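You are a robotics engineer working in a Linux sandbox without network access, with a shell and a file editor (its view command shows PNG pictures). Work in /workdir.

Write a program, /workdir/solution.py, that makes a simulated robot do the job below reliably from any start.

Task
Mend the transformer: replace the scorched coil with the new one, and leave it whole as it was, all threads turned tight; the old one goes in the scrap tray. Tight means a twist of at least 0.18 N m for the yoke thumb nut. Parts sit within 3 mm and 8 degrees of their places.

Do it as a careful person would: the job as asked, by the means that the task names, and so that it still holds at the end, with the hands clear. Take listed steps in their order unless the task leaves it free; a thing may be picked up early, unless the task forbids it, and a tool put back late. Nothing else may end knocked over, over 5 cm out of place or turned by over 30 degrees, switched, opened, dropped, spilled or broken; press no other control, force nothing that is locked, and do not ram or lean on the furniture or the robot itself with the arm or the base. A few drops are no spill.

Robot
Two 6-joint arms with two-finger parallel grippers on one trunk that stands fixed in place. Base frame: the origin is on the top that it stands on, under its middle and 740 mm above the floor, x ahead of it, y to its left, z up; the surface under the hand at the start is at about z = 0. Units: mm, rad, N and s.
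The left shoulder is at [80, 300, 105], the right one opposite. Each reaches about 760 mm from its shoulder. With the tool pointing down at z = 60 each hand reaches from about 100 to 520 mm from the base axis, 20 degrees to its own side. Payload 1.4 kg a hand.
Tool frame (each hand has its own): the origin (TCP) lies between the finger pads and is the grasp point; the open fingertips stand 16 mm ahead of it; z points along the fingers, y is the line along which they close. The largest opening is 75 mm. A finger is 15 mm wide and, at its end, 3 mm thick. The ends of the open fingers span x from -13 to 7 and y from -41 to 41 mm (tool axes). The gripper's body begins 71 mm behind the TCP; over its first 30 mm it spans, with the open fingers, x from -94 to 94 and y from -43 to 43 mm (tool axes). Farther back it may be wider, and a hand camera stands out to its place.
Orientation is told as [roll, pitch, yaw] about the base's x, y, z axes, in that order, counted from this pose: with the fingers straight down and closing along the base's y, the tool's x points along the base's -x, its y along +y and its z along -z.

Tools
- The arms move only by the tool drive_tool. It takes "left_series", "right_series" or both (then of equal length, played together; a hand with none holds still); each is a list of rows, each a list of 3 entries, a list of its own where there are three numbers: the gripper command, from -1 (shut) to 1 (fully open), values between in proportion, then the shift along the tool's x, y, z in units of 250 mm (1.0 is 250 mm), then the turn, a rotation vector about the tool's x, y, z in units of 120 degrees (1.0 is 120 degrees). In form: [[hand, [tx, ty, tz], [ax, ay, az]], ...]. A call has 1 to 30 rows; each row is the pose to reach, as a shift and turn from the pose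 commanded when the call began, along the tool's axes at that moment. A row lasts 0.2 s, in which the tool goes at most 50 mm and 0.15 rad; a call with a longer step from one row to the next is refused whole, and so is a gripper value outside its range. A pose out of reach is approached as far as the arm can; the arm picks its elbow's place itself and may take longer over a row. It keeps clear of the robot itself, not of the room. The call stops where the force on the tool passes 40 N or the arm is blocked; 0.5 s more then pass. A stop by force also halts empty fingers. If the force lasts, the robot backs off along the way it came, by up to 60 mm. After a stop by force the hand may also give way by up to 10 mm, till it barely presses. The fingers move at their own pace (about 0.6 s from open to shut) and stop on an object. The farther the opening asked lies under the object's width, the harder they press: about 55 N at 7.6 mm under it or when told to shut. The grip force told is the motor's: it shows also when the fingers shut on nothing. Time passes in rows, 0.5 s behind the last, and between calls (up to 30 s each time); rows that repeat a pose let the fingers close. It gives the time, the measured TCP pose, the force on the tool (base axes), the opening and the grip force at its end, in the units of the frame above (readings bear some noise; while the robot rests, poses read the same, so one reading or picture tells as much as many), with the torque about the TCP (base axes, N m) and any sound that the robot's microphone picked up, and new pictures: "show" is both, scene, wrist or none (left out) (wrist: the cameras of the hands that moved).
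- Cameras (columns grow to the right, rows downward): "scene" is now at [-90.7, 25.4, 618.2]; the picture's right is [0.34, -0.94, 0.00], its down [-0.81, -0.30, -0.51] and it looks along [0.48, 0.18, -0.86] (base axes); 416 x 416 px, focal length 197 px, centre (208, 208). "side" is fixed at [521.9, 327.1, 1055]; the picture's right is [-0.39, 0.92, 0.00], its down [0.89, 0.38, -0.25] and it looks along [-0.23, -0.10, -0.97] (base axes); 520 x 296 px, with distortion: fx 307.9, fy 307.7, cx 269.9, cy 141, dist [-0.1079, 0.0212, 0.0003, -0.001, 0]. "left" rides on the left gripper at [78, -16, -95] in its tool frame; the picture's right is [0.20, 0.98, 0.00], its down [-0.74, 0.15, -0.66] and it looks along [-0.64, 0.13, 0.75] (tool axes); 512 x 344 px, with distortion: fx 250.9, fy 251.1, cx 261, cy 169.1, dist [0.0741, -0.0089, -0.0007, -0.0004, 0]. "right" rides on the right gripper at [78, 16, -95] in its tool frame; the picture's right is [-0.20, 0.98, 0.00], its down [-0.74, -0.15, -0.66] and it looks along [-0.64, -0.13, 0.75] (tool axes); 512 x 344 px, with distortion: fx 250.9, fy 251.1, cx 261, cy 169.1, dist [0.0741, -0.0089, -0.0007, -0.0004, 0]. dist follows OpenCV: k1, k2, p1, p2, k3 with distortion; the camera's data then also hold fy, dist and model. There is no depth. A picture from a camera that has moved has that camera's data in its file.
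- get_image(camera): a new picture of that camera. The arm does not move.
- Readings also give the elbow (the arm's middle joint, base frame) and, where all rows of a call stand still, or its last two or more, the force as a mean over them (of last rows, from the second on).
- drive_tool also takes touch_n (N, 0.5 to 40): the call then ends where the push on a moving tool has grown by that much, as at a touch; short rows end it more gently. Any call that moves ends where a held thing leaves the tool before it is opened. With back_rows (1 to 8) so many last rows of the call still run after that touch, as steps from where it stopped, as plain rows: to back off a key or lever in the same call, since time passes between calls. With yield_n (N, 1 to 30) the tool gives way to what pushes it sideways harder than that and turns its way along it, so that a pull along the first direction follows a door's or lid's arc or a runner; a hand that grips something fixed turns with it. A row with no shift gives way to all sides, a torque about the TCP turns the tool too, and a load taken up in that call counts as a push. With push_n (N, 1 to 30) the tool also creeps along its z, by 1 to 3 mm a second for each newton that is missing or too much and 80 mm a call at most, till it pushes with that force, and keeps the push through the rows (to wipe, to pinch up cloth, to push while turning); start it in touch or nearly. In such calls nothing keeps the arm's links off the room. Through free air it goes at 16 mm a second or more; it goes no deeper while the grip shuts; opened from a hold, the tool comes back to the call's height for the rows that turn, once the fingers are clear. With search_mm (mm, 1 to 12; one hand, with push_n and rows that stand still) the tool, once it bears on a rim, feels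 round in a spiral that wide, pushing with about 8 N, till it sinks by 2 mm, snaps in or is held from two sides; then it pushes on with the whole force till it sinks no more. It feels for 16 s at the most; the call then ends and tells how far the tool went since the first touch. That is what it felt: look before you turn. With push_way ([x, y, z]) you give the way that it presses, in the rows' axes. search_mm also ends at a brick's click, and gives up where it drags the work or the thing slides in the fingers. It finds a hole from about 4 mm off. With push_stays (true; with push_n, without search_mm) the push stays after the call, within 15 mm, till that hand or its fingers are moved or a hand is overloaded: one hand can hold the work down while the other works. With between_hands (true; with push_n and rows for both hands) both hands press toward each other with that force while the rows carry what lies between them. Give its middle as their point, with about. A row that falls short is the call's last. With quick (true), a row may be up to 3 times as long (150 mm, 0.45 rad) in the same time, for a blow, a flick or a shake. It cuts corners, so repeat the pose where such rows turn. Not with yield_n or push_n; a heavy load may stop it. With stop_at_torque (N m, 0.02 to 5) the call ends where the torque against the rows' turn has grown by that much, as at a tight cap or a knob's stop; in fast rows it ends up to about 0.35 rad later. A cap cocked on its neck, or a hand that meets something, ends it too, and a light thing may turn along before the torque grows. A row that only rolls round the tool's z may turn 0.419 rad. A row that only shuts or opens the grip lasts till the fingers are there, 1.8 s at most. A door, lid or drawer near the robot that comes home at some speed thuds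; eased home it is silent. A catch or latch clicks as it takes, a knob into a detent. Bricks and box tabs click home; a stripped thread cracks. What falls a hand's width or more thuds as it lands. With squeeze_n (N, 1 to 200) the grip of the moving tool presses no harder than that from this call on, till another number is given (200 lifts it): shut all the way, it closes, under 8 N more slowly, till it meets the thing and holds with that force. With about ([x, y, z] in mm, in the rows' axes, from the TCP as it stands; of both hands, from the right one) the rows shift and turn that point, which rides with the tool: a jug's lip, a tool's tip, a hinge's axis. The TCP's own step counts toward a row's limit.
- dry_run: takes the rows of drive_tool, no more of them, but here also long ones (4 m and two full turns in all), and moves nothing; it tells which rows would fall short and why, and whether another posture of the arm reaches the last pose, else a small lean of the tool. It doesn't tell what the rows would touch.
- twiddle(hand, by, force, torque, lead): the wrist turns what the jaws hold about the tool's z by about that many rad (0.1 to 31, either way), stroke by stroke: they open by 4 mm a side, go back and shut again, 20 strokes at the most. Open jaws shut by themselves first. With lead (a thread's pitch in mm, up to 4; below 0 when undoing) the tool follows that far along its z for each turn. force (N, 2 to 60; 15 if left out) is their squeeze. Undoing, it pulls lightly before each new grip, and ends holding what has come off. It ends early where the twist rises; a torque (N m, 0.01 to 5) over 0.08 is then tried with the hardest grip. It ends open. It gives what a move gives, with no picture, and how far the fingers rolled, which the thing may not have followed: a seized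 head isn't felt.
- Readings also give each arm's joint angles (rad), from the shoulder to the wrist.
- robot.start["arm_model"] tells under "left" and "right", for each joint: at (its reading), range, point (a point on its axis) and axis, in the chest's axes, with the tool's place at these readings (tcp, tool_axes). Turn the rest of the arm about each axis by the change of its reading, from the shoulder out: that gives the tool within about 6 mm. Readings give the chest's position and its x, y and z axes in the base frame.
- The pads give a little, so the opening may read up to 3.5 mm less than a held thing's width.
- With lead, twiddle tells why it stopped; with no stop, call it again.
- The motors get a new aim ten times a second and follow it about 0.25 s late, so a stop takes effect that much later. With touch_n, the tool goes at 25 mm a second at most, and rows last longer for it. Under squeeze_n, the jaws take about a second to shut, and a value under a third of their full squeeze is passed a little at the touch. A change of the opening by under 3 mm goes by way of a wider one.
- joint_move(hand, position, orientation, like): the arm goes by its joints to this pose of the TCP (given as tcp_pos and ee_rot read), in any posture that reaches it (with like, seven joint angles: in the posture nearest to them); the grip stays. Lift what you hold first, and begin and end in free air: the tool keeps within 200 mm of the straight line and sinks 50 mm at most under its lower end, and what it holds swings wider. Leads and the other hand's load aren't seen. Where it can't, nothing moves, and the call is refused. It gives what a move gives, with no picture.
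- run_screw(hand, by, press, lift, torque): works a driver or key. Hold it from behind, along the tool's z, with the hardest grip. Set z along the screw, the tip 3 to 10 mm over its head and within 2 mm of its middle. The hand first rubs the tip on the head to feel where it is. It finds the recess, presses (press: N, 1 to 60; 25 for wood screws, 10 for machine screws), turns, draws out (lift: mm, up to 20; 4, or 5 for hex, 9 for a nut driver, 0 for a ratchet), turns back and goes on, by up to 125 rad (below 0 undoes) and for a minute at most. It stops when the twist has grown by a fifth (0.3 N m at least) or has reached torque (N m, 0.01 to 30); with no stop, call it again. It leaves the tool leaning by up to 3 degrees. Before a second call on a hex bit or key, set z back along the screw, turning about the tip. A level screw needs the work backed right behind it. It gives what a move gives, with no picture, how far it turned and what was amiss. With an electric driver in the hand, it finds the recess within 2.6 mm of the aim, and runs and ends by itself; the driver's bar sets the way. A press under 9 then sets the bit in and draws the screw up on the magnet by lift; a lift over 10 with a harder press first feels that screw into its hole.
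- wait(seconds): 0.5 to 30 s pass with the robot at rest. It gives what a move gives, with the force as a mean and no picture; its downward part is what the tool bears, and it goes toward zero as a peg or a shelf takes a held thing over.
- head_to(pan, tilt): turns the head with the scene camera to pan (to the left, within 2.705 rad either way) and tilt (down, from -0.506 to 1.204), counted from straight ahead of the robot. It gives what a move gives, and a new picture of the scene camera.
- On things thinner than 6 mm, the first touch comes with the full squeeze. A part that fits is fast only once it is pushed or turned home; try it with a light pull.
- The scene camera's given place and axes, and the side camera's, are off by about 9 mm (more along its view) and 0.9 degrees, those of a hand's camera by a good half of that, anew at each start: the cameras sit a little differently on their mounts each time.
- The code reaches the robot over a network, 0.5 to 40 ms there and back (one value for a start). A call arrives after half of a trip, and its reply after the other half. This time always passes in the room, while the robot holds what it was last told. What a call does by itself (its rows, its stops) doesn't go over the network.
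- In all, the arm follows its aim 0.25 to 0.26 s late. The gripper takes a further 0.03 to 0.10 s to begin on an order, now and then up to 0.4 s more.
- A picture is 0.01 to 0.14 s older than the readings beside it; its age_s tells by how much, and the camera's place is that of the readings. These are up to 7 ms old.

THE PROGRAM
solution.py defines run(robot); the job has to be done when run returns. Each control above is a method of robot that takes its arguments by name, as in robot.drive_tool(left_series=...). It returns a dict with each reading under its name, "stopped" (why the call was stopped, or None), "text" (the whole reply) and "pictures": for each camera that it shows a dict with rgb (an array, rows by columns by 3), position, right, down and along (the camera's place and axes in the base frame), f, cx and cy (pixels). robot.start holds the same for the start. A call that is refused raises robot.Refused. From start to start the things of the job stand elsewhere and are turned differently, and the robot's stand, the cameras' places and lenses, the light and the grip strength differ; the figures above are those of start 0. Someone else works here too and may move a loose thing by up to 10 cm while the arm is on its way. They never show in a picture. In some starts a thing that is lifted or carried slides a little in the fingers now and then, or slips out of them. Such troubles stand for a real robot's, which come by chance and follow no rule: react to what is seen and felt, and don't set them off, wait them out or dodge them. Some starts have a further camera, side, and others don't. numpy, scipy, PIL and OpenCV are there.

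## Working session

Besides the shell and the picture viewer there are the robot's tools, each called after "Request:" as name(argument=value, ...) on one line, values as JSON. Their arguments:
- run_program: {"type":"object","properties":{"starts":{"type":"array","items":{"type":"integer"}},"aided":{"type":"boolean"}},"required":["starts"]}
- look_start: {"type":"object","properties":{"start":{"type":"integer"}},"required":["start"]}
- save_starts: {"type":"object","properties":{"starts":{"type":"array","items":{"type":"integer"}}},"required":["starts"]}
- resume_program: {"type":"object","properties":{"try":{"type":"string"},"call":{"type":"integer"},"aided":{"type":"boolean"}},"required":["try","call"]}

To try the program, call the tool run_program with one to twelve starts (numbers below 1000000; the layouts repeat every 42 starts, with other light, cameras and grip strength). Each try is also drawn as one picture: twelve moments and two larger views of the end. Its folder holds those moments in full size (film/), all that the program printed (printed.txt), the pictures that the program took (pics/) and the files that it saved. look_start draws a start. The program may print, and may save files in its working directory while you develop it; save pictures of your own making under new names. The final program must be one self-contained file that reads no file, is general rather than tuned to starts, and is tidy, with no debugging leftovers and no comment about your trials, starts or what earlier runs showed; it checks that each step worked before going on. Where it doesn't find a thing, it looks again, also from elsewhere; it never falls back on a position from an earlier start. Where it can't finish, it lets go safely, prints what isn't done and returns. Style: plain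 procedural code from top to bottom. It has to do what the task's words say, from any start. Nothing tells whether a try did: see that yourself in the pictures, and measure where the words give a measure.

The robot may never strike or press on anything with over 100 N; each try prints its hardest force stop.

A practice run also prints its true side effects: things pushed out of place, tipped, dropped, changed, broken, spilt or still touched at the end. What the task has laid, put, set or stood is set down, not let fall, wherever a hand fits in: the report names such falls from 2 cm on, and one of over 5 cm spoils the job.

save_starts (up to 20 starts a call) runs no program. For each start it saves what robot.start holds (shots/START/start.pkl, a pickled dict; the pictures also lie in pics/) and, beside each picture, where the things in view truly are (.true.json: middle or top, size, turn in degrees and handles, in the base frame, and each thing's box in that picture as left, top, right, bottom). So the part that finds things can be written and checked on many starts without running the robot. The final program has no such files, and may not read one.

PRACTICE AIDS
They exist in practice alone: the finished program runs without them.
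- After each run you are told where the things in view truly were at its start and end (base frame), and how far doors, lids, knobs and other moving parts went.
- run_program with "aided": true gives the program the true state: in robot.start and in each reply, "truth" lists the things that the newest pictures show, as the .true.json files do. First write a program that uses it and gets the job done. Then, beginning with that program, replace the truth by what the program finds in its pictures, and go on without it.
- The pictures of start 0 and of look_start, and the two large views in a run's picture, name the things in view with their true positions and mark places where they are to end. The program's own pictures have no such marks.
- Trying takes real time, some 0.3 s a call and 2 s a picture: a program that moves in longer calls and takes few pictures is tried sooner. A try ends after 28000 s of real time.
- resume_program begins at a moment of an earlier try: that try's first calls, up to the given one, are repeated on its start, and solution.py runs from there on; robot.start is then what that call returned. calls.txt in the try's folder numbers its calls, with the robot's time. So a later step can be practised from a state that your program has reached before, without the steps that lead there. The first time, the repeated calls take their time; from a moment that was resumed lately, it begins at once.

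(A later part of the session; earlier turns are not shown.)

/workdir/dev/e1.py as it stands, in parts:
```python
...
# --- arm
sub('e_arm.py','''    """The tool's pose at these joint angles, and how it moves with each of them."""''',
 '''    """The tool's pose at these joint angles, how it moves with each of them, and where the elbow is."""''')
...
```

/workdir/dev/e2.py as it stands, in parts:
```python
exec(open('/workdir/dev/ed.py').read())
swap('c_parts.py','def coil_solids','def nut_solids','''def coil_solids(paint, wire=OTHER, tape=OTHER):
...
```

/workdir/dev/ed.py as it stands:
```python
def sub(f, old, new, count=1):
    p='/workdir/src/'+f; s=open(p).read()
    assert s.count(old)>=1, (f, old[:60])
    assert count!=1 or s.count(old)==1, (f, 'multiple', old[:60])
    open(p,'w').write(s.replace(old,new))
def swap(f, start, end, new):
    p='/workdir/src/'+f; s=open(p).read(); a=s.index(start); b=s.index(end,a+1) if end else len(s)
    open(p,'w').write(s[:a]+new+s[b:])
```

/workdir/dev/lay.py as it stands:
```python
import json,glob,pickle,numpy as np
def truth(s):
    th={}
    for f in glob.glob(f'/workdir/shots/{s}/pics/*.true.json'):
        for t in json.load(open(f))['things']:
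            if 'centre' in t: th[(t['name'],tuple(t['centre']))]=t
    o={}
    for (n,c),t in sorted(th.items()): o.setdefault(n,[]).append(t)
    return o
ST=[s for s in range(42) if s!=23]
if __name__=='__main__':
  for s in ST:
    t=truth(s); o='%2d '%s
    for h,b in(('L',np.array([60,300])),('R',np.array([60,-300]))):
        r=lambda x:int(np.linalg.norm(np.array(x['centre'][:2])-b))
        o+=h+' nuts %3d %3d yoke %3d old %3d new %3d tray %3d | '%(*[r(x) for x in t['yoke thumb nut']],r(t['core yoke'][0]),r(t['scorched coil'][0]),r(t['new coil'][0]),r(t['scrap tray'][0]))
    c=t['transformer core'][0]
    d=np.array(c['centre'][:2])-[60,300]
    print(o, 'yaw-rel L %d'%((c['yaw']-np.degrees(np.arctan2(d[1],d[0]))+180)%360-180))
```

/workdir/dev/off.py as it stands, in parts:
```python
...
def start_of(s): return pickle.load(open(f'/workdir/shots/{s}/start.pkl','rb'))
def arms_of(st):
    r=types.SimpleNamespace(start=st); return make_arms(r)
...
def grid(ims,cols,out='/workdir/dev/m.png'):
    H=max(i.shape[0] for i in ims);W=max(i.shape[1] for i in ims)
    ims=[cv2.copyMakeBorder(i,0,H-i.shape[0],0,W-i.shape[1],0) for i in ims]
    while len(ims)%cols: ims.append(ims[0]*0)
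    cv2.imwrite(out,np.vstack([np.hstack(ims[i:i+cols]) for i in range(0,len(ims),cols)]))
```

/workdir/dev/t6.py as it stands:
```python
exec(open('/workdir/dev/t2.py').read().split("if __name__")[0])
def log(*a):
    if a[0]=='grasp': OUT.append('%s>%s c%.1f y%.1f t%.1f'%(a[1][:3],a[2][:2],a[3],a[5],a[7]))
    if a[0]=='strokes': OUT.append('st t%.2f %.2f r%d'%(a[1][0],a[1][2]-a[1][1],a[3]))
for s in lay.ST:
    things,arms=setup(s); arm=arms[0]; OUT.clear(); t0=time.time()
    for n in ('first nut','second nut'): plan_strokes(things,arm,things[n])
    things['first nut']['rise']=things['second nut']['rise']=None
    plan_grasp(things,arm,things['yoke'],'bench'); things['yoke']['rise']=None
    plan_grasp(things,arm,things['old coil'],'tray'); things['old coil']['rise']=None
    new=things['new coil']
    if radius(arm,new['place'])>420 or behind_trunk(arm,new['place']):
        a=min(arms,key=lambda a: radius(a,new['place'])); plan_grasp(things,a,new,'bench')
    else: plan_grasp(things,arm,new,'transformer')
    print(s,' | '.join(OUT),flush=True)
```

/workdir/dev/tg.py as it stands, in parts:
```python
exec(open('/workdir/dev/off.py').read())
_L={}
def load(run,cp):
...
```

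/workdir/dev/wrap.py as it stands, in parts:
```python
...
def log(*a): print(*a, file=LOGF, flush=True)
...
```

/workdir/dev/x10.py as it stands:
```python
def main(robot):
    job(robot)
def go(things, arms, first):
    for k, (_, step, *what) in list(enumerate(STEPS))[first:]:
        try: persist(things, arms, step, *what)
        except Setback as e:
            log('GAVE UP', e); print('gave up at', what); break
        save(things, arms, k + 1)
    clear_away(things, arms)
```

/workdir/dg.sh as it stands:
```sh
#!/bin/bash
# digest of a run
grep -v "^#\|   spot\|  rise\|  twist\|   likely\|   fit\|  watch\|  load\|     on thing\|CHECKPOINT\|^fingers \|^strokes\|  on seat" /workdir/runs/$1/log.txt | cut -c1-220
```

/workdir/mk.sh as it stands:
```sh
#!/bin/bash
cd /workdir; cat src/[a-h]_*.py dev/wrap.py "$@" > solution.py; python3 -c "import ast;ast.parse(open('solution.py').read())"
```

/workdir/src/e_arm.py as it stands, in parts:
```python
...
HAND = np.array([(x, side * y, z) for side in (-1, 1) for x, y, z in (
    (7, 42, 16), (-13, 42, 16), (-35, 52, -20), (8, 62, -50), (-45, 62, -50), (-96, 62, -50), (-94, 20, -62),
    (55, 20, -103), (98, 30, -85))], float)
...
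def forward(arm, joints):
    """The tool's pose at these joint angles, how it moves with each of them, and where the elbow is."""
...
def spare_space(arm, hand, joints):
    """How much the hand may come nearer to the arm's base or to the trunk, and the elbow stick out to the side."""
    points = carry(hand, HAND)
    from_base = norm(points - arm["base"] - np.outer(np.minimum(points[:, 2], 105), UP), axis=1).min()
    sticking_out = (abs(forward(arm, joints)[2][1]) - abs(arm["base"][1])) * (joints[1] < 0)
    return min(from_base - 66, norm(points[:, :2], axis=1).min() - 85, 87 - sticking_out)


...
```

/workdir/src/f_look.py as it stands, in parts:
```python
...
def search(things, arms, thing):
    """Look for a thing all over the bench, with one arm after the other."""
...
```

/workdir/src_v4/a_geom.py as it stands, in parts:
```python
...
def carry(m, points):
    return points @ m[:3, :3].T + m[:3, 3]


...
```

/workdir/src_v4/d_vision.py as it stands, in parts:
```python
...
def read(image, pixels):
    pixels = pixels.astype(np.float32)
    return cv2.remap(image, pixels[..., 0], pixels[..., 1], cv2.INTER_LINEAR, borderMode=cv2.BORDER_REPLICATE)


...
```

```bash
cd /workdir && cat > dev/t4.py <<'EOF'
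exec(open('/workdir/dev/off.py').read())
import re
D=pickle.load(open('runs/034_start0/dry.pkl','rb'))
arm=arms_of(start_of(0))[0]
ims=[]
for z in (20,36,123,170):
    im=np.full((500,500,3),255,np.uint8)
    px=lambda p:(int(250-p[1]*1.25),int(300-p[0]*1.25))
    cv2.circle(im,px((0,0)),3,(255,0,0),-1); cv2.circle(im,px((0,0)),125,(255,0,0),1)
    bads=[]
    for t,j,aims,text in D:
        if round(t[2,3])!=z: continue
        m=re.search(r"\(row (\d+): (.*?);",text)
        last=len(aims) if not m else int(m.group(1))-1
        for a in aims[:last]:
            for p in carry(a,HAND[[3,4,5,6,7,8,12,13,14,15,16,17]]): cv2.circle(im,px(p),1,(0,160,0),-1)
        if m and 'body' in m.group(2): bads.append(aims[last])
    for a in bads:
        P=carry(a,HAND); p=P[norm(P[:,:2]-(-60,0),axis=1).argmin()]; cv2.circle(im,px(p),2,(0,0,255),-1)
        cv2.circle(im,px(a[:2,3]),2,(255,0,255),1)
    cv2.putText(im,'z %d, %d bad'%(z,len(bads)),(5,20),0,0.6,(0,0,0)); ims.append(im)
grid(ims,2)
import collections
print(collections.Counter(re.sub(r'[-0-9.]+','N',(re.search(r"\(row (\d+): (.*?);",t[3]) or [0,0,'ok'])[2]) for t in D))
EOF
python3 dev/t4.py
```

```text
Counter({'ok': 165, "the arm would meet the robot's body": 146, 'joint N at its end (N is at the shoulder)': 104, 'the arm would meet the other arm': 5})
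```

View /workdir/dev/m.png

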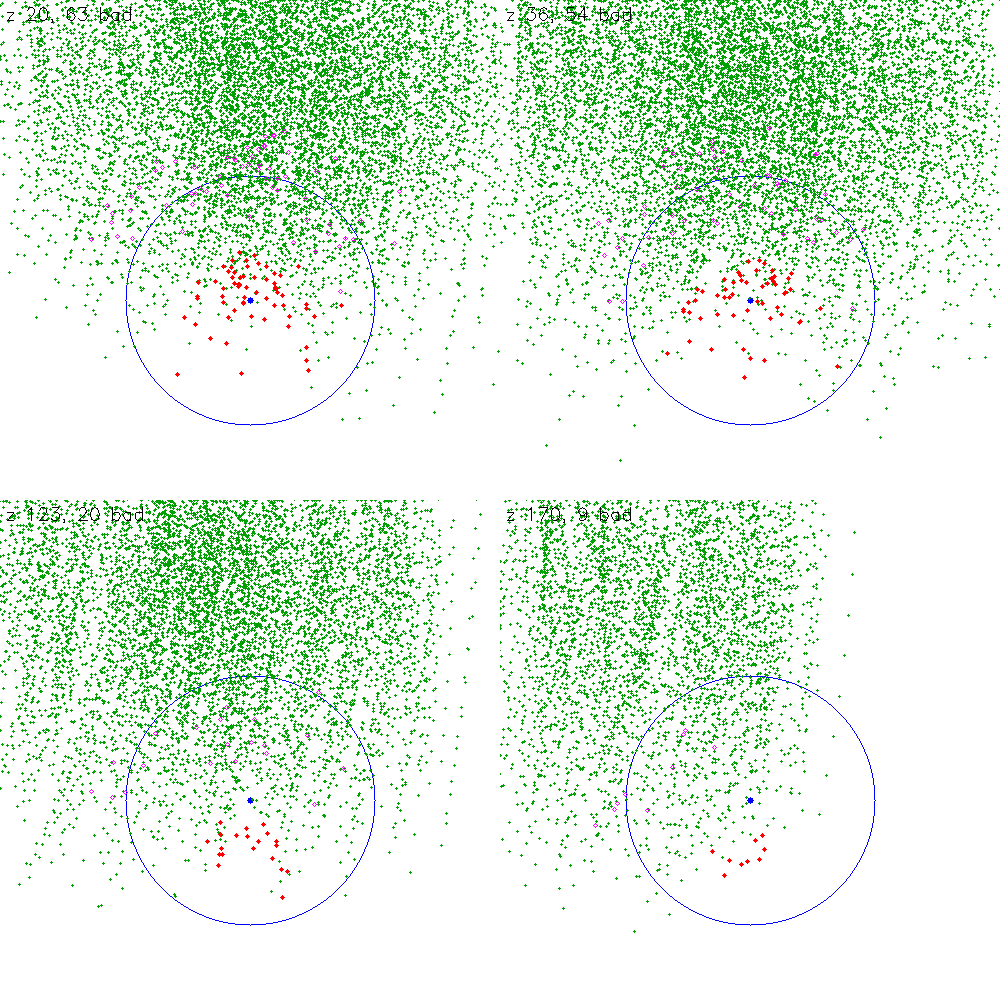

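```bash
cd /workdir && cat > dev/e3.py <<'EOF'
exec(open('/workdir/dev/ed.py').read())
sub('e_arm.py','''    sticking_out = (abs(forward(arm, joints)[2][1]) - abs(arm["base"][1])) * (joints[1] < 0)
    return min(from_base - 66, norm(points[:, :2], axis=1).min() - 85, 87 - sticking_out)
''','''    from_trunk = np.hypot(points[:, 0] - np.interp(points[:, 2], (115, 170), (0, -60)), points[:, 1]).min()
    sticking_out = (abs(forward(arm, joints)[2][1]) - abs(arm["base"][1])) * (joints[1] < 0)
    return min(from_base - 66, from_trunk - 43, 87 - sticking_out)
''')
EOF
python3 dev/e3.py; python3 dev/t6.py src > dev/t6_new.txt; python3 dev/t6.py src_v4 > dev/t6_old.txt; diff dev/t6_old.txt dev/t6_new.txt; wc -l dev/t6_*.txt
```

```text
3c3
< 2 st t0.00 3.70 r159 | st t0.00 3.70 r290 | yok>be c0.1 y3.1 t0.0 | old>tr c0.4 y3.1 t0.0 | new>be c0.1 y3.1 t0.0
---
> 2 st t0.00 3.15 r159 | st t0.00 3.70 r290 | yok>be c0.1 y3.1 t0.0 | old>tr c0.4 y3.1 t0.0 | new>be c0.1 y3.1 t0.0
6c6
< 5 st t0.00 3.70 r328 | st t0.00 3.70 r156 | yok>be c0.0 y0.0 t0.0 | old>tr c0.0 y0.0 t0.0 | new>be c0.0 y0.0 t0.0
---
> 5 st t0.00 3.70 r328 | st t0.00 3.15 r156 | yok>be c0.0 y0.0 t0.0 | old>tr c0.3 y0.0 t0.0 | new>be c0.0 y0.0 t0.0
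17c17
< 16 st t0.00 3.70 r257 | st t0.00 3.70 r284 | yok>be c0.2 y3.1 t0.0 | old>tr c0.2 y3.1 t0.0 | new>be c0.1 y0.0 t0.0
---
> 16 st t0.00 3.70 r257 | st t0.00 3.70 r284 | yok>be c0.2 y3.1 t0.0 | old>tr c0.2 y3.1 t0.0 | new>be c0.1 y-1.6 t0.0
21,22c21,22
< 20 st t0.16 2.96 r398 | st t0.08 3.70 r366 | yok>be c0.2 y0.0 t0.0 | old>tr c0.5 y0.0 t0.0 | new>tr c0.1 y0.0 t0.0
< 21 st t0.00 3.70 r304 | st t0.00 3.70 r211 | yok>be c0.1 y0.0 t0.0 | old>tr c0.4 y0.0 t0.0 | new>be c0.1 y1.6 t0.0
---
> 20 st t0.16 2.96 r398 | st t0.08 3.70 r366 | yok>be c0.2 y0.0 t0.0 | old>tr c0.5 y0.0 t0.0 | new>tr c0.1 y1.6 t0.0
> 21 st t0.00 3.70 r304 | st t0.00 3.70 r211 | yok>be c0.1 y0.0 t0.0 | old>tr c0.4 y0.0 t0.0 | new>be c2.0 y0.0 t0.0
41c41
< 41 st t0.00 3.70 r199 | st t0.00 3.70 r155 | yok>be c0.2 y0.0 t0.0 | old>tr c0.5 y0.0 t0.0 | new>tr c0.1 y1.6 t0.0
---
> 41 st t0.00 3.70 r199 | st t0.00 3.70 r155 | yok>be c0.3 y3.1 t0.0 | old>tr c0.5 y0.0 t0.0 | new>tr c0.1 y1.6 t0.0
  41 dev/t6_new.txt
  41 dev/t6_old.txt
  82 total
```

```bash
cd /workdir && ./mk.sh dev/x10.py
```

```text
(no output)
```

Request:
run_program(starts=[63,58,76,54,44,47], aided=true)

```text
start 63: the program ran to its end; ended at 400 s after 203 calls; force stops 0; side effects: tu nut1 is still touched; picture: runs/035_start63/film.png
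truly, at the start (base frame, mm): transformer core middle [263.0, 160.0, 57.0], turned -91.0 degrees; red transformer coil middle [264.0, 199.0, 55.0], turned -91.0 degrees; new coil middle [17.0, -113.0, 22.0], turned -16.0 degrees; core yoke middle [263.0, 160.0, 91.0], turned -91.0 degrees; yoke thumb nut middle [264.0, 248.0, 111.0], turned -91.0 degrees; yoke thumb nut middle [262.0, 72.0, 111.0], turned -91.0 degrees; scorched coil middle [263.0, 121.0, 55.0], turned -91.0 degrees; scrap tray top [377.0, 351.0, 4.0], turned -140.0 degrees; scrap tray middle [377.0, 351.0, 20.0], turned -140.0 degrees; leaflet middle [426.0, -32.0, 133.0], turned -138.0 degrees
truly, at the end (base frame, mm): transformer core middle [263.0, 160.0, 57.0], turned -91.0 degrees; red transformer coil middle [264.0, 199.0, 55.0], turned -91.0 degrees; new coil middle [17.0, -113.0, 22.0], turned -16.0 degrees; core yoke middle [263.0, 160.0, 91.0], turned -91.0 degrees; yoke thumb nut middle [200.0, 353.0, 25.0], turned 9.0 degrees; yoke thumb nut middle [125.0, 80.0, 8.0], turned -52.0 degrees; scorched coil middle [263.0, 121.0, 55.0], turned -91.0 degrees; scrap tray top [377.0, 351.0, 4.0], turned -140.0 degrees; scrap tray middle [377.0, 351.0, 20.0], turned -140.0 degrees; marker pen middle [120.0, -417.0, 9.0], turned -155.0 degrees; leaflet middle [426.0, -32.0, 133.0], turned -138.0 degrees
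Setback: the left arm was stopped: it can't get there.
Setback: the left arm was stopped: it can't get there.
Setback: the left arm was stopped: it can't get there.
Setback: the left arm was stopped: it can't get there.
Setback: the left arm was stopped: it can't get there.
Setback: the left arm was stopped: it can't get there.
Setback: the left arm was stopped: it can't get there.
Setback: the left arm was stopped: it can't get there.
Setback: the left arm was stopped: it can't get there.
Setback: the left arm was stopped: it can't get there.
Setback: the left arm was stopped: it can't get there.
Not done: take the second nut off; lift the yoke off; put the scorched coil in the tray; put the new coil on; put the yoke back; screw the first nut on; screw the second nut on; tighten the second nut; tighten the first nut.

start 58: the program ran to its end; ended at 972 s after 437 calls; force stops 0; side effects: none; picture: runs/035_start58/film.png
truly, at the start (base frame, mm): transformer core middle [223.0, 102.0, 57.0], turned -150.0 degrees; red transformer coil middle [257.0, 121.0, 55.0], turned -150.0 degrees; new coil middle [100.0, -103.0, 22.0], turned 117.0 degrees; core yoke middle [223.0, 102.0, 91.0], turned -150.0 degrees; yoke thumb nut middle [299.0, 145.0, 111.0], turned -150.0 degrees; yoke thumb nut middle [146.0, 58.0, 111.0], turned -150.0 degrees; scorched coil middle [189.0, 82.0, 55.0], turned -150.0 degrees; scrap tray top [540.0, 370.0, 4.0], turned -102.0 degrees; scrap tray middle [540.0, 370.0, 20.0], turned -102.0 degrees; leaflet middle [455.0, -18.0, 133.0], turned -137.0 degrees; marker pen middle [191.0, -417.0, 9.0], turned -155.0 degrees
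truly, at the end (base frame, mm): transformer core middle [223.0, 102.0, 57.0], turned -150.0 degrees; red transformer coil middle [257.0, 121.0, 55.0], turned -150.0 degrees; new coil middle [189.0, 82.0, 55.0], turned -60.0 degrees; core yoke middle [222.0, 102.0, 91.0], turned -150.0 degrees; yoke thumb nut middle [299.0, 145.0, 111.0], turned 115.0 degrees; yoke thumb nut middle [146.0, 58.0, 111.0], turned -155.0 degrees; scorched coil middle [531.0, 367.0, 26.0], turned 108.0 degrees; scrap tray top [540.0, 370.0, 4.0], turned -102.0 degrees; marker pen middle [191.0, -417.0, 9.0], turned -155.0 degrees; scrap tray middle [540.0, 370.0, 20.0], turned -102.0 degrees; leaflet middle [451.0, -17.0, 133.0], turned -138.0 degrees
Setback: the first nut slipped out of the fingers.
Setback: the second nut slipped out of the fingers.
Setback: the left arm doesn't reach its goal.
Setback: the left arm doesn't reach its goal.
The transformer is mended.

start 76: the program ran to its end; ended at 778 s after 378 calls; force stops 0; side effects: none; picture: runs/035_start76/film.png
truly, at the start (base frame, mm): transformer core middle [180.0, 106.0, 57.0], turned -148.0 degrees; red transformer coil middle [212.0, 127.0, 55.0], turned -148.0 degrees; new coil middle [226.0, -45.0, 22.0], turned 145.0 degrees; core yoke middle [180.0, 106.0, 91.0], turned -148.0 degrees; yoke thumb nut middle [254.0, 153.0, 111.0], turned -148.0 degrees; yoke thumb nut middle [105.0, 59.0, 111.0], turned -148.0 degrees; scorched coil middle [147.0, 85.0, 55.0], turned -148.0 degrees; scrap tray top [441.0, 380.0, 4.0], turned -104.0 degrees; scrap tray middle [441.0, 380.0, 20.0], turned -104.0 degrees; leaflet middle [444.0, -66.0, 133.0], turned -133.0 degrees; marker pen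 middle [156.0, -382.0, 9.0], turned -155.0 degrees
truly, at the end (base frame, mm): transformer core middle [179.0, 106.0, 57.0], turned -148.0 degrees; red transformer coil middle [212.0, 127.0, 55.0], turned -148.0 degrees; new coil middle [147.0, 86.0, 55.0], turned -58.0 degrees; core yoke middle [180.0, 107.0, 91.0], turned -148.0 degrees; yoke thumb nut middle [254.0, 153.0, 111.0], turned -126.0 degrees; yoke thumb nut middle [105.0, 59.0, 111.0], turned -20.0 degrees; scorched coil middle [432.0, 381.0, 26.0], turned 76.0 degrees; scrap tray top [441.0, 380.0, 4.0], turned -104.0 degrees; scrap tray middle [441.0, 380.0, 20.0], turned -104.0 degrees; leaflet middle [444.0, -66.0, 133.0], turned -133.0 degrees; marker pen middle [156.0, -382.0, 9.0], turned -155.0 degrees
The transformer is mended.

start 54: the program ran to its end; ended at 1119 s after 496 calls; force stops 0; side effects: none; picture: runs/035_start54/film.png
truly, at the start (base frame, mm): transformer core middle [186.0, 96.0, 57.0], turned -173.0 degrees; red transformer coil middle [224.0, 101.0, 55.0], turned -173.0 degrees; new coil middle [358.0, 146.0, 22.0], turned -30.0 degrees; core yoke middle [186.0, 96.0, 91.0], turned -173.0 degrees; yoke thumb nut middle [273.0, 107.0, 111.0], turned -173.0 degrees; yoke thumb nut middle [98.0, 84.0, 111.0], turned -173.0 degrees; scorched coil middle [147.0, 91.0, 55.0], turned -173.0 degrees; scrap tray top [213.0, 398.0, 4.0], turned -79.0 degrees; scrap tray middle [213.0, 398.0, 20.0], turned -79.0 degrees; marker pen middle [580.0, -410.0, 9.0], turned -110.0 degrees; leaflet middle [558.0, 50.0, 133.0], turned -90.0 degrees
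truly, at the end (base frame, mm): transformer core middle [186.0, 96.0, 57.0], turned -173.0 degrees; red transformer coil middle [224.0, 101.0, 55.0], turned -173.0 degrees; new coil middle [147.0, 90.0, 55.0], turned -173.0 degrees; core yoke middle [186.0, 96.0, 91.0], turned -173.0 degrees; yoke thumb nut middle [273.0, 107.0, 111.0], turned -157.0 degrees; yoke thumb nut middle [98.0, 84.0, 111.0], turned -75.0 degrees; scorched coil middle [204.0, 396.0, 26.0], turned 101.0 degrees; scrap tray top [213.0, 398.0, 4.0], turned -79.0 degrees; scrap tray middle [213.0, 398.0, 20.0], turned -79.0 degrees; marker pen middle [580.0, -410.0, 9.0], turned -110.0 degrees; leaflet middle [558.0, 50.0, 133.0], turned -90.0 degrees
Setback: the first nut isn't where it was.
Setback: the left arm was stopped: it can't get there.
Setback: the left arm was stopped: it can't get there.
Setback: the left arm was stopped: it can't get there.
Setback: the left arm was stopped: it can't get there.
Setback: the left arm was stopped: it can't get there.
The transformer is mended.

start 44: the program ran to its end; ended at 785 s after 394 calls; force stops 0; side effects: none; picture: runs/035_start44/film.png
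truly, at the start (base frame, mm): transformer core middle [212.0, 146.0, 57.0], turned 174.0 degrees; red transformer coil middle [250.0, 142.0, 55.0], turned 174.0 degrees; new coil middle [432.0, 81.0, 22.0], turned 108.0 degrees; core yoke middle [212.0, 146.0, 91.0], turned 174.0 degrees; yoke thumb nut middle [299.0, 137.0, 111.0], turned 174.0 degrees; yoke thumb nut middle [124.0, 156.0, 111.0], turned 174.0 degrees; scorched coil middle [173.0, 151.0, 55.0], turned 174.0 degrees; scrap tray top [467.0, 410.0, 4.0], turned -126.0 degrees; scrap tray middle [467.0, 410.0, 20.0], turned -126.0 degrees; marker pen middle [191.0, -417.0, 9.0], turned -155.0 degrees; leaflet middle [519.0, -63.0, 133.0], turned -138.0 degrees
truly, at the end (base frame, mm): transformer core middle [212.0, 146.0, 57.0], turned 174.0 degrees; red transformer coil middle [250.0, 142.0, 55.0], turned 174.0 degrees; new coil middle [173.0, 151.0, 55.0], turned 174.0 degrees; core yoke middle [212.0, 146.0, 91.0], turned 174.0 degrees; yoke thumb nut middle [299.0, 137.0, 111.0], turned -172.0 degrees; yoke thumb nut middle [124.0, 156.0, 111.0], turned -149.0 degrees; scorched coil middle [460.0, 409.0, 26.0], turned -126.0 degrees; scrap tray top [467.0, 410.0, 4.0], turned -126.0 degrees; marker pen middle [191.0, -417.0, 9.0], turned -155.0 degrees; scrap tray middle [467.0, 410.0, 20.0], turned -126.0 degrees; leaflet middle [519.0, -63.0, 133.0], turned -138.0 degrees
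The transformer is mended.

start 47: the program ran to its end; ended at 965 s after 455 calls; force stops 0; side effects: none; picture: runs/035_start47/film.png
truly, at the start (base frame, mm): transformer core middle [195.0, 100.0, 57.0], turned -67.0 degrees; red transformer coil middle [179.0, 136.0, 55.0], turned -67.0 degrees; new coil middle [329.0, -221.0, 22.0], turned 11.0 degrees; core yoke middle [195.0, 100.0, 91.0], turned -67.0 degrees; yoke thumb nut middle [160.0, 181.0, 111.0], turned -67.0 degrees; yoke thumb nut middle [229.0, 19.0, 111.0], turned -67.0 degrees; scorched coil middle [210.0, 64.0, 55.0], turned -67.0 degrees; scrap tray top [205.0, 375.0, 4.0], turned -83.0 degrees; leaflet middle [506.0, 113.0, 133.0], turned -80.0 degrees; marker pen middle [580.0, -410.0, 9.0], turned -110.0 degrees; scrap tray middle [205.0, 375.0, 20.0], turned -83.0 degrees
truly, at the end (base frame, mm): transformer core middle [195.0, 100.0, 57.0], turned -67.0 degrees; red transformer coil middle [179.0, 136.0, 55.0], turned -67.0 degrees; new coil middle [210.0, 64.0, 55.0], turned -67.0 degrees; core yoke middle [195.0, 99.0, 91.0], turned 113.0 degrees; yoke thumb nut middle [160.0, 181.0, 111.0], turned -86.0 degrees; yoke thumb nut middle [229.0, 19.0, 111.0], turned 87.0 degrees; scorched coil middle [198.0, 373.0, 26.0], turned -22.0 degrees; scrap tray top [205.0, 375.0, 4.0], turned -83.0 degrees; scrap tray middle [205.0, 375.0, 20.0], turned -83.0 degrees; leaflet middle [506.0, 102.0, 133.0], turned -80.0 degrees; marker pen middle [580.0, -410.0, 9.0], turned -110.0 degrees
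Setback: the yoke isn't where it was.
The transformer is mended.
```

```bash
cd /workdir; ./dg.sh 035_start63 | tail -30; grep "out of reach" runs/035_*/log.txt | cut -c1-420
```

```text
free place first nut 1.33 (139.0 84.2 0.0 | yaw -117.4 lean 0.0)
set down first nut (139.9 83.8 0.3 | yaw -117.4 lean 0.1) 0.2
STEP bring ('second nut', 'bench')
  pull 7.4
free place second nut 0.89 (217.9 363.3 0.0 | yaw -59.2 lean 0.0)
SETBACK the left arm was stopped: it can't get there
STEP bring ('second nut', 'bench')
free place second nut 0.34 (217.9 363.3 0.0 | yaw -59.2 lean 0.0)
SETBACK the left arm was stopped: it can't get there
STEP bring ('second nut', 'bench')
free place second nut 0.34 (217.9 363.3 0.0 | yaw -59.2 lean 0.0)
SETBACK the left arm was stopped: it can't get there
STEP bring ('second nut', 'bench')
free place second nut 0.34 (217.9 363.3 0.0 | yaw -59.2 lean 0.0)
SETBACK the left arm was stopped: it can't get there
STEP bring ('second nut', 'bench')
free place second nut 0.34 (217.9 363.3 0.0 | yaw -59.2 lean 0.0)
SETBACK the left arm was stopped: it can't get there
STEP bring ('second nut', 'bench')
free place second nut 0.34 (217.9 363.3 0.0 | yaw -59.2 lean 0.0)
SETBACK the left arm was stopped: it can't get there
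STEP bring ('second nut', 'bench')
free place second nut 0.34 (217.9 363.3 0.0 | yaw -59.2 lean 0.0)
SETBACK the left arm was stopped: it can't get there
STEP bring ('second nut', 'bench')
free place second nut 0.34 (217.9 363.3 0.0 | yaw -59.2 lean 0.0)
SETBACK the left arm was stopped: it can't get there
free place second nut 0.34 (217.9 363.3 0.0 | yaw -59.2 lean 0.0)
free place second nut 0.34 (217.9 363.3 0.0 | yaw -59.2 lean 0.0)
free place second nut 0.34 (217.9 363.3 0.0 | yaw -59.2 lean 0.0)
runs/035_start54/log.txt:#220 drive_tool left 4 {'show': 'none'} t 491.4 p [147.5, 253.4, 38.0] [-0.024, 0.197, -1.429] F [-0.7, 0.1, 0.7] T [0.05, 0.0, 0.03] gap 47.7 0.1 ["left hand out of reach, approached as far as the arm can: row 2 (row 2: the arm would meet the robot's body; short by 12.0 mm and 0.0 rad)"]
runs/035_start54/log.txt:#240 drive_tool left 6 {'show': 'none'} t 555.0 p [148.6, 261.1, 81.4] [-0.016, 0.117, 0.433] F [0.9, -0.4, 0.1] T [0.0, 0.02, -0.02] gap 47.7 0.1 ["left hand out of reach, approached as far as the arm can: row 2 (row 2: the arm would meet the robot's body; short by 8.0 mm and 0.0 rad)"]
runs/035_start54/log.txt:#258 drive_tool left 9 {'show': 'none'} t 617.5 p [145.9, 258.6, 98.7] [-0.018, 0.016, 0.384] F [-0.6, -1.1, 0.8] T [-0.03, 0.02, 0.05] gap 47.7 0.0 ["left hand out of reach, approached as far as the arm can: row 8 (row 8: the arm would meet the robot's body; short by 8.0 mm and 0.0 rad)"]
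runs/035_start54/log.txt:#278 drive_tool left 6 {'show': 'none'} t 680.9 p [161.5, 247.8, 58.5] [-0.028, 0.288, -0.539] F [-0.2, -0.1, 0.0] T [0.05, 0.01, -0.02] gap 47.7 0.1 ["left hand out of reach, approached as far as the arm can: row 4 (row 4: the arm would meet the robot's body; short by 10.0 mm and 0.0 rad)"]
runs/035_start54/log.txt:#305 drive_tool left 13 {'show': 'none'} t 752.7 p [149.4, 251.5, 48.9] [-0.01, 0.173, -1.405] F [-0.5, -1.0, -1.2] T [-0.01, 0.0, -0.05] gap 24.6 55.1 ["left hand out of reach, approached as far as the arm can: row 1 (row 1: the arm would meet the robot's body; short by 6.0 mm and 0.052 rad)"]
runs/035_start63/log.txt:#116 drive_tool left 7 {'show': 'none'} t 280.3 p [209.9, 351.9, 27.5] [-0.051, 0.051, 0.377] F [3.1, 2.0, 3.0] T [-0.21, 0.51, -0.01] gap 24.3 55.8 ["left hand out of reach, approached as far as the arm can: row 5 (row 5: the arm would meet the robot's body; short by 5.0 mm and 0.0 rad)"]
runs/035_start63/log.txt:#125 drive_tool left 6 {'show': 'none'} t 292.7 p [207.2, 350.1, 32.1] [-0.045, 0.061, 0.381] F [2.3, 1.9, 3.0] T [-0.17, 0.41, -0.02] gap 24.3 55.5 ["left hand out of reach, approached as far as the arm can: row 3 (row 3: the arm would meet the robot's body; short by 6.0 mm and 0.0 rad)"]
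runs/035_start63/log.txt:#134 drive_tool left 6 {'show': 'none'} t 305.3 p [207.7, 350.9, 29.4] [-0.049, 0.065, 0.38] F [0.5, 0.9, 2.0] T [-0.13, 0.27, 0.02] gap 24.3 55.1 ["left hand out of reach, approached as far as the arm can: row 4 (row 4: the arm would meet the robot's body; short by 8.0 mm and 0.0 rad)"]
runs/035_start63/log.txt:#143 drive_tool left 6 {'show': 'none'} t 317.8 p [208.6, 350.5, 27.5] [-0.047, 0.059, 0.382] F [2.4, 1.4, 3.5] T [-0.21, 0.41, 0.01] gap 24.3 55.6 ["left hand out of reach, approached as far as the arm can: row 3 (row 3: the arm would meet the robot's body; short by 3.0 mm and 0.0 rad)"]
runs/035_start63/log.txt:#152 drive_tool left 6 {'show': 'none'} t 329.8 p [203.1, 349.3, 38.9] [-0.049, 0.077, 0.379] F [1.5, 1.0, 3.8] T [-0.18, 0.61, 0.02] gap 24.3 55.5 ["left hand out of reach, approached as far as the arm can: row 1 (row 1: the arm would meet the robot's body; short by 5.0 mm and 0.0 rad)"]
runs/035_start63/log.txt:#161 drive_tool left 6 {'show': 'none'} t 341.8 p [204.6, 349.4, 37.4] [-0.047, 0.068, 0.379] F [2.4, 1.7, 2.6] T [-0.17, 0.55, 0.01] gap 24.3 56.1 ["left hand out of reach, approached as far as the arm can: row 1 (row 1: the arm would meet the robot's body; short by 7.0 mm and 0.0 rad)"]
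runs/035_start63/log.txt:#170 drive_tool left 6 {'show': 'none'} t 353.8 p [204.5, 348.5, 34.0] [-0.049, 0.079, 0.377] F [2.6, 1.0, 2.2] T [-0.19, 0.35, -0.01] gap 24.3 55.8 ["left hand out of reach, approached as far as the arm can: row 2 (row 2: the arm would meet the robot's body; short by 7.0 mm and 0.0 rad)"]
runs/035_start63/log.txt:#179 drive_tool left 6 {'show': 'none'} t 365.6 p [203.7, 348.6, 37.8] [-0.049, 0.075, 0.373] F [2.3, 1.1, 3.5] T [-0.28, 0.77, 0.06] gap 24.3 55.8 ["left hand out of reach, approached as far as the arm can: row 1 (row 1: the arm would meet the robot's body; short by 7.0 mm and 0.017 rad)"]
runs/035_start63/log.txt:#186 drive_tool left 6 {'show': 'none'} t 376.1 p [203.4, 350.4, 37.4] [-0.048, 0.078, 0.379] F [1.9, 0.0, 2.7] T [-0.1, 0.33, 0.05] gap 24.3 55.0 ["left hand out of reach, approached as far as the arm can: row 1 (row 1: the arm would meet the robot's body; short by 6.0 mm and 0.017 rad)"]
runs/035_start63/log.txt:#193 drive_tool left 6 {'show': 'none'} t 386.5 p [204.3, 347.9, 36.1] [-0.047, 0.073, 0.375] F [3.1, 1.6, 3.0] T [-0.21, 0.52, 0.02] gap 24.3 55.4 ["left hand out of reach, approached as far as the arm can: row 1 (row 1: the arm would meet the robot's body; short by 7.0 mm and 0.017 rad)"]
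runs/035_start63/log.txt:#200 drive_tool left 6 {'show': 'none'} t 396.8 p [203.3, 349.1, 37.0] [-0.049, 0.084, 0.375] F [2.3, -0.4, 3.6] T [-0.05, 0.41, 0.04] gap 24.3 55.6 ["left hand out of reach, approached as far as the arm can: row 1 (row 1: the arm would meet the robot's body; short by 5.0 mm and 0.0 rad)"]
```

```bash
cd /workdir && for s in 58 54 47; do echo "== $s"; ./dg.sh 035_start$s; done
```

```text
== 58
STEP survey ()
pick out transformer left [0.02 0.   0.47 0.55 0.62] (214.2 83.0 5.0 | yaw -150.8 lean 4.0)
pick out transformer left [0.78] (211.4 108.1 0.4 | yaw -151.2 lean 1.4)
pick out tray left [0.86 0.   0.   0.   0.06 0.05 0.07 0.1 ] (534.0 385.7 -8.5 | yaw 78.5 lean 0.9)
pick out new coil left [0.   0.   0.   0.7  0.7  0.88 0.1  0.  ] (98.9 -102.3 -0.2 | yaw 28.9 lean 0.3)
STEP bring ('first nut', 'bench')
  pull 7.4
free place first nut 1.39 (228.4 323.8 0.0 | yaw -72.5 lean 0.0)
SETBACK the first nut slipped out of the fingers
STEP bring ('first nut', 'bench')
unravel far first nut 0.69 (229.8 326.2 -5.2 | yaw 125.3 lean 0.2)
unravel near first nut 0.68 (228.8 324.1 -2.7 | yaw 120.4 lean 0.9)
STEP bring ('second nut', 'bench')
  pull 8.0
free place second nut 0.82 (348.7 271.1 0.0 | yaw -124.9 lean 0.0)
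SETBACK the second nut slipped out of the fingers
STEP bring ('second nut', 'bench')
unravel far second nut 0.67 (347.6 272.6 -4.9 | yaw 165.2 lean 0.2)
unravel near second nut 0.68 (346.4 271.2 -2.0 | yaw -1.3 lean 0.4)
STEP bring ('yoke', 'bench')
grasp yoke bench 0.35 yaw 0.0 tilt 0.0
free place yoke 1.58 (310.8 400.2 0.0 | yaw -9.7 lean 0.0)
set down yoke (312.0 400.3 0.1 | yaw -9.4 lean 0.3) 0.1
STEP bring ('old coil', 'tray')
grasp old coil tray 1.06 yaw 0.0 tilt 0.0
SETBACK the left arm doesn't reach its goal
STEP bring ('old coil', 'tray')
SETBACK the left arm doesn't reach its goal
STEP bring ('old coil', 'tray')
set down old coil (523.6 369.0 1.7 | yaw 108.2 lean 0.1) 0.8
STEP bring ('new coil', 'transformer')
pick out new coil right [0.   0.   0.   0.59 0.68] (98.8 -115.0 1.8 | yaw 28.0 lean 2.4)
grasp new coil bench 1.76 yaw 0.0 tilt 0.0
free place new coil 3.21 (159.1 -56.4 0.0 | yaw 99.4 lean 0.0)
set down new coil (158.7 -55.5 0.2 | yaw 99.2 lean 0.1) 0.1
grasp new coil transformer 1.92 yaw 3.14 tilt 0.0
FEEL 0
STEP bring ('yoke', 'transformer')
grasp yoke transformer 0.2 yaw 0.0 tilt 0.0
FEEL 0
STEP screw_on ('first nut',)
grasp first nut transformer 0.78 yaw -1.05 tilt 0.0
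STEP screw_on ('second nut',)
grasp second nut transformer 0.39 yaw 0.0 tilt 0.0
STEP tighten ('second nut',)
TIGHT 0.5700000000000001
STEP tighten ('first nut',)
TIGHT 0.515
== 54
STEP survey ()
pick out transformer left [0.03 0.08 0.28 0.69 0.58] (181.1 88.9 3.7 | yaw -174.7 lean 1.9)
pick out transformer left [0.7] (185.6 100.3 2.5 | yaw -174.9 lean 0.4)
pick out tray left [0.82 0.77 0.9  0.   0.   0.   0.75 0.13] (210.2 404.5 -0.5 | yaw 101.8 lean 0.9)
pick out new coil left [0.   0.77 0.   0.   0.8  0.72 0.79 0.7 ] (359.6 148.7 1.3 | yaw 60.6 lean 0.2)
STEP bring ('first nut', 'bench')
  pull 8.6
free place first nut 1.52 (224.0 256.3 0.0 | yaw -110.2 lean 0.0)
set down first nut (224.0 256.3 -1.9 | yaw -110.2 lean 0.2) -2.0
STEP bring ('second nut', 'bench')
  pull 7.3
free place second nut 1.41 (329.6 294.6 0.0 | yaw -134.0 lean 0.0)
set down second nut (330.6 295.3 -2.3 | yaw -133.9 lean 0.1) -2.4
STEP bring ('yoke', 'bench')
grasp yoke bench 0.21 yaw 3.14 tilt 0.0
free place yoke 2.09 (222.6 -54.4 0.0 | yaw 177.7 lean 0.0)
set down yoke (223.7 -55.3 1.9 | yaw 177.6 lean 0.6) 1.9
STEP bring ('old coil', 'tray')
grasp old coil tray 1.04 yaw 3.14 tilt 0.0
set down old coil (198.9 398.3 4.1 | yaw 102.0 lean 0.6) 0.6
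STEP bring ('new coil', 'transformer')
grasp new coil transformer 3.78 yaw -1.57 tilt 0.3
STEP bring ('yoke', 'transformer')
grasp yoke transformer 0.27 yaw 3.14 tilt 0.0
STEP screw_on ('first nut',)
grasp first nut transformer 0.94 yaw 2.62 tilt 0.0
SETBACK the first nut isn't where it was
STEP screw_on ('first nut',)
unravel far first nut 0.69 (145.6 259.9 -2.6 | yaw 167.8 lean 1.6)
unravel near first nut 0.58 (146.7 259.8 -0.8 | yaw 70.2 lean 2.2)
grasp first nut transformer 17.2 yaw -2.62 tilt 0.2
SETBACK the left arm was stopped: it can't get there
STEP screw_on ('first nut',)
unravel far first nut 0.64 (146.8 259.9 19.6 | yaw 54.2 lean 178.8)
unravel near first nut 0.57 (146.4 260.0 -0.6 | yaw 117.7 lean 1.7)
grasp first nut bench 15.91 yaw -1.57 tilt 0.1
SETBACK the left arm was stopped: it can't get there
STEP screw_on ('first nut',)
unravel far first nut 0.59 (146.2 260.0 -0.0 | yaw -136.7 lean 1.2)
unravel near first nut 0.61 (147.0 259.7 -0.0 | yaw 24.1 lean 2.1)
grasp first nut bench 17.85 yaw 0.0 tilt 0.0
SETBACK the left arm was stopped: it can't get there
STEP screw_on ('first nut',)
unravel far first nut 0.59 (146.6 259.9 -1.3 | yaw -91.4 lean 1.9)
unravel near first nut 0.57 (146.4 259.8 -1.1 | yaw -179.2 lean 0.6)
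grasp first nut bench 19.37 yaw 2.62 tilt 0.3
SETBACK the left arm was stopped: it can't get there
STEP screw_on ('first nut',)
unravel far first nut 0.65 (146.4 259.8 20.4 | yaw -31.0 lean 179.0)
unravel near first nut 0.58 (146.6 260.0 -0.8 | yaw 67.3 lean 2.3)
grasp first nut bench 19.98 yaw -2.62 tilt 0.2
free place first nut 0.57 (224.0 256.3 0.0 | yaw 135.1 lean 0.0)
SETBACK the left arm was stopped: it can't get there
STEP screw_on ('first nut',)
free place first nut 0.56 (224.0 256.3 0.0 | yaw 135.1 lean 0.0)
set down first nut (224.7 255.7 -3.6 | yaw 135.2 lean 0.2) -3.7
grasp first nut transformer 0.96 yaw -1.57 tilt 0.0
STEP screw_on ('second nut',)
grasp second nut transformer 0.65 yaw -2.62 tilt 0.0
STEP tighten ('second nut',)
TIGHT 0.5349999999999999
STEP tighten ('first nut',)
TIGHT 0.5549999999999999
== 47
STEP survey ()
pick out transformer left [0.04 0.09 0.73 0.75 0.76] (196.6 123.9 -4.4 | yaw -65.4 lean 3.7)
pick out transformer left [0.72] (209.4 109.7 -0.4 | yaw -65.6 lean 1.0)
pick out tray left [0.82 0.72 0.   0.05 0.13 0.17 0.   0.  ] (217.8 384.4 -5.6 | yaw 96.6 lean 0.5)
pick out new coil left [0.   0.   0.04 0.66 0.13 0.74 0.   0.11] (339.3 -218.4 -2.3 | yaw 9.5 lean 0.4)
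STEP bring ('first nut', 'bench')
  pull 5.2
free place first nut 2.16 (130.1 -63.4 0.0 | yaw -93.3 lean 0.0)
set down first nut (130.5 -63.8 3.7 | yaw -93.2 lean 0.3) 3.6
STEP bring ('second nut', 'bench')
  pull 7.5
free place second nut 1.85 (301.5 235.6 0.0 | yaw 175.9 lean 0.0)
set down second nut (302.3 234.9 -2.0 | yaw 176.0 lean 0.3) -2.1
STEP bring ('yoke', 'bench')
grasp yoke bench 0.04 yaw 0.0 tilt 0.0
free place yoke 3.32 (373.5 455.3 0.0 | yaw 89.4 lean 0.0)
set down yoke (372.2 457.0 -1.9 | yaw 89.5 lean 0.4) -1.9
STEP bring ('old coil', 'tray')
grasp old coil tray 0.75 yaw 0.0 tilt 0.0
set down old coil (210.8 379.8 4.8 | yaw -21.2 lean 0.2) 3.0
STEP bring ('new coil', 'transformer')
pick out new coil right [0.69 0.8  0.77 0.73 0.08] (333.1 -205.5 9.9 | yaw 12.4 lean 2.4)
grasp new coil bench 0.15 yaw 0.0 tilt 0.0
free place new coil 3.0 (164.2 -75.9 0.0 | yaw -26.6 lean 0.0)
set down new coil (164.0 -75.2 3.0 | yaw -26.4 lean 0.4) 2.9
grasp new coil transformer 0.77 yaw 0.0 tilt 0.0
STEP bring ('yoke', 'transformer')
grasp yoke transformer 0.53 yaw 0.0 tilt 0.0
SETBACK the yoke isn't where it was
STEP bring ('yoke', 'transformer')
unravel far yoke 0.7 (322.1 480.1 -3.2 | yaw -91.1 lean 1.3)
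unravel near yoke 0.73 (321.6 479.9 -2.7 | yaw 88.9 lean 1.1)
grasp yoke transformer 3.4 yaw 3.14 tilt 0.1
FEEL 0
STEP screw_on ('first nut',)
grasp first nut transformer 1.29 yaw 0.0 tilt 0.0
STEP screw_on ('second nut',)
grasp second nut transformer 0.84 yaw 1.57 tilt 0.0
FEEL 0
FEEL 1
FEEL 2
FEEL 3
FEEL 0
FEEL 1
STEP tighten ('second nut',)
TIGHT 0.52
STEP tighten ('first nut',)
TIGHT 0.51
```

```bash
cd /workdir && grep -n -B6 -A8 "doesn't reach" runs/035_start58/log.txt | cut -c1-230 | head -50; cat > dev/mv.py <<'EOF'
import pickle,sys,numpy as np
for run in sys.argv[1:]:
    L=pickle.load(open(f'/workdir/runs/{run}/log.pkl','rb')); last={}
    for l in L:
        seen={}
        for t in l['r'].get('truth',[]):
            if 'centre' in t and t['name'] in ('leaflet','marker pen','scrap tray','transformer core'):
                c=np.array(t['centre']); n=t['name']
                if n in last and np.abs(c-last[n][0]).max()>1.5: print(run,n,last[n][0],'->',c,'between calls',last[n][1],l['n'])
                last[n]=(c,l['n'])
EOF
python3 dev/mv.py 035_start58 035_start47 035_start54 035_start44 035_start76
```

```text
315-#152 drive_tool left 30 {'show': 'none'} t 408.8 p [239.1, 284.2, 181.8] [-0.171, -0.204, 0.483] F [2.2, -1.4, -0.1] T [0.04, 0.02, -0.06] gap 49.8 52.3 []
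316-#153 drive_tool left 22 {'show': 'none'} t 413.8 p [527.9, 383.5, 180.3] [-0.293, -0.112, 1.365] F [-5.0, -0.6, -5.0] T [-0.04, -0.05, -0.04] gap 49.8 52.1 []
317-#154 drive_tool left 1 {'show': 'wrist'} t 414.5 p [527.9, 383.5, 180.3] [-0.293, -0.112, 1.365] F [-5.9, -1.4, -4.5] T [0.0, -0.06, -0.03] gap 49.8 52.3 []
318-  watch tray 0.94 (533.2 372.6 -3.0 | yaw 78.4 lean 0.7) [ 0.77 -2.08 20.09 16.2  25.54 18.85]
319-  load 0.7 slid [0.7 0.1 4.2 | 0.1 -2.5 0.1]
320-     on thing [14.5 3.0 139.3 | -14.0 -9.6 0.2]
321:SETBACK the left arm doesn't reach its goal
322-#155 drive_tool left 1 {'show': 'none'} t 415.6 p [525.7, 384.6, 176.3] [-0.276, -0.11, 1.363] F [-4.3, -0.9, -4.5] T [-0.05, -0.03, -0.03] gap 49.8 51.8 []
323-#156 drive_tool left 3 {'show': 'none'} t 416.7 p [525.6, 385.9, 192.4] [-0.305, -0.124, 1.368] F [-3.6, -1.3, -5.9] T [-0.03, -0.11, 0.03] gap 49.8 52.1 []
324-STEP bring ('old coil', 'tray')
325-#157 drive_tool left 5 {'show': 'none'} t 418.4 p [527.9, 371.2, 184.1] [-0.293, -0.096, 1.362] F [4.9, 1.3, 0.4] T [0.06, 0.01, 0.01] gap 49.8 52.2 []
326-#158 drive_tool left 1 {'show': 'wrist'} t 419.1 p [527.9, 371.2, 184.1] [-0.293, -0.096, 1.362] F [3.6, 2.0, -0.7] T [0.01, 0.02, 0.05] gap 49.8 52.2 []
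327-  watch tray 0.94 (532.7 369.6 -2.5 | yaw 78.2 lean 0.1) [ 0.77 -2.08 20.09 16.2  25.54 18.85]
328-  load 0.68 slid [0.7 0.1 4.3 | 0.1 -2.5 0.1]
329-     on thing [6.5 1.5 142.4 | -14.4 -8.1 0.5]
330:SETBACK the left arm doesn't reach its goal
331-#159 drive_tool left 1 {'show': 'none'} t 420.2 p [526.6, 372.1, 178.5] [-0.279, -0.091, 1.361] F [2.1, 0.1, -1.4] T [-0.01, 0.02, 0.08] gap 49.8 51.9 []
332-#160 drive_tool left 3 {'show': 'none'} t 421.4 p [524.9, 372.7, 189.3] [-0.295, -0.098, 1.365] F [-0.4, -0.7, -3.0] T [-0.01, -0.03, 0.01] gap 49.8 52.5 []
333-STEP bring ('old coil', 'tray')
334-#161 drive_tool left 6 {'show': 'none'} t 423.2 p [526.1, 367.5, 190.6] [-0.316, -0.105, 1.363] F [-4.6, -0.5, -5.3] T [0.06, 0.0, -0.04] gap 49.8 52.6 []
335-#162 drive_tool left 1 {'show': 'wrist'} t 423.9 p [526.1, 367.5, 190.6] [-0.316, -0.105, 1.363] F [-4.1, -0.7, -5.0] T [0.03, 0.01, 0.03] gap 49.8 52.4 []
336-  watch tray 0.95 (532.6 370.1 -3.2 | yaw 78.3 lean 0.4) [ 0.77 -2.08 20.09 16.2  25.54 18.85]
337-  load 0.68 slid [0.7 0.1 4.2 | 0.1 -2.5 0.1]
338-     on thing [3.3 1.7 149.6 | -15.8 -8.3 0.5]
035_start58 leaflet [455. -18. 133.] -> [451. -17. 133.] between calls 171 172
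```

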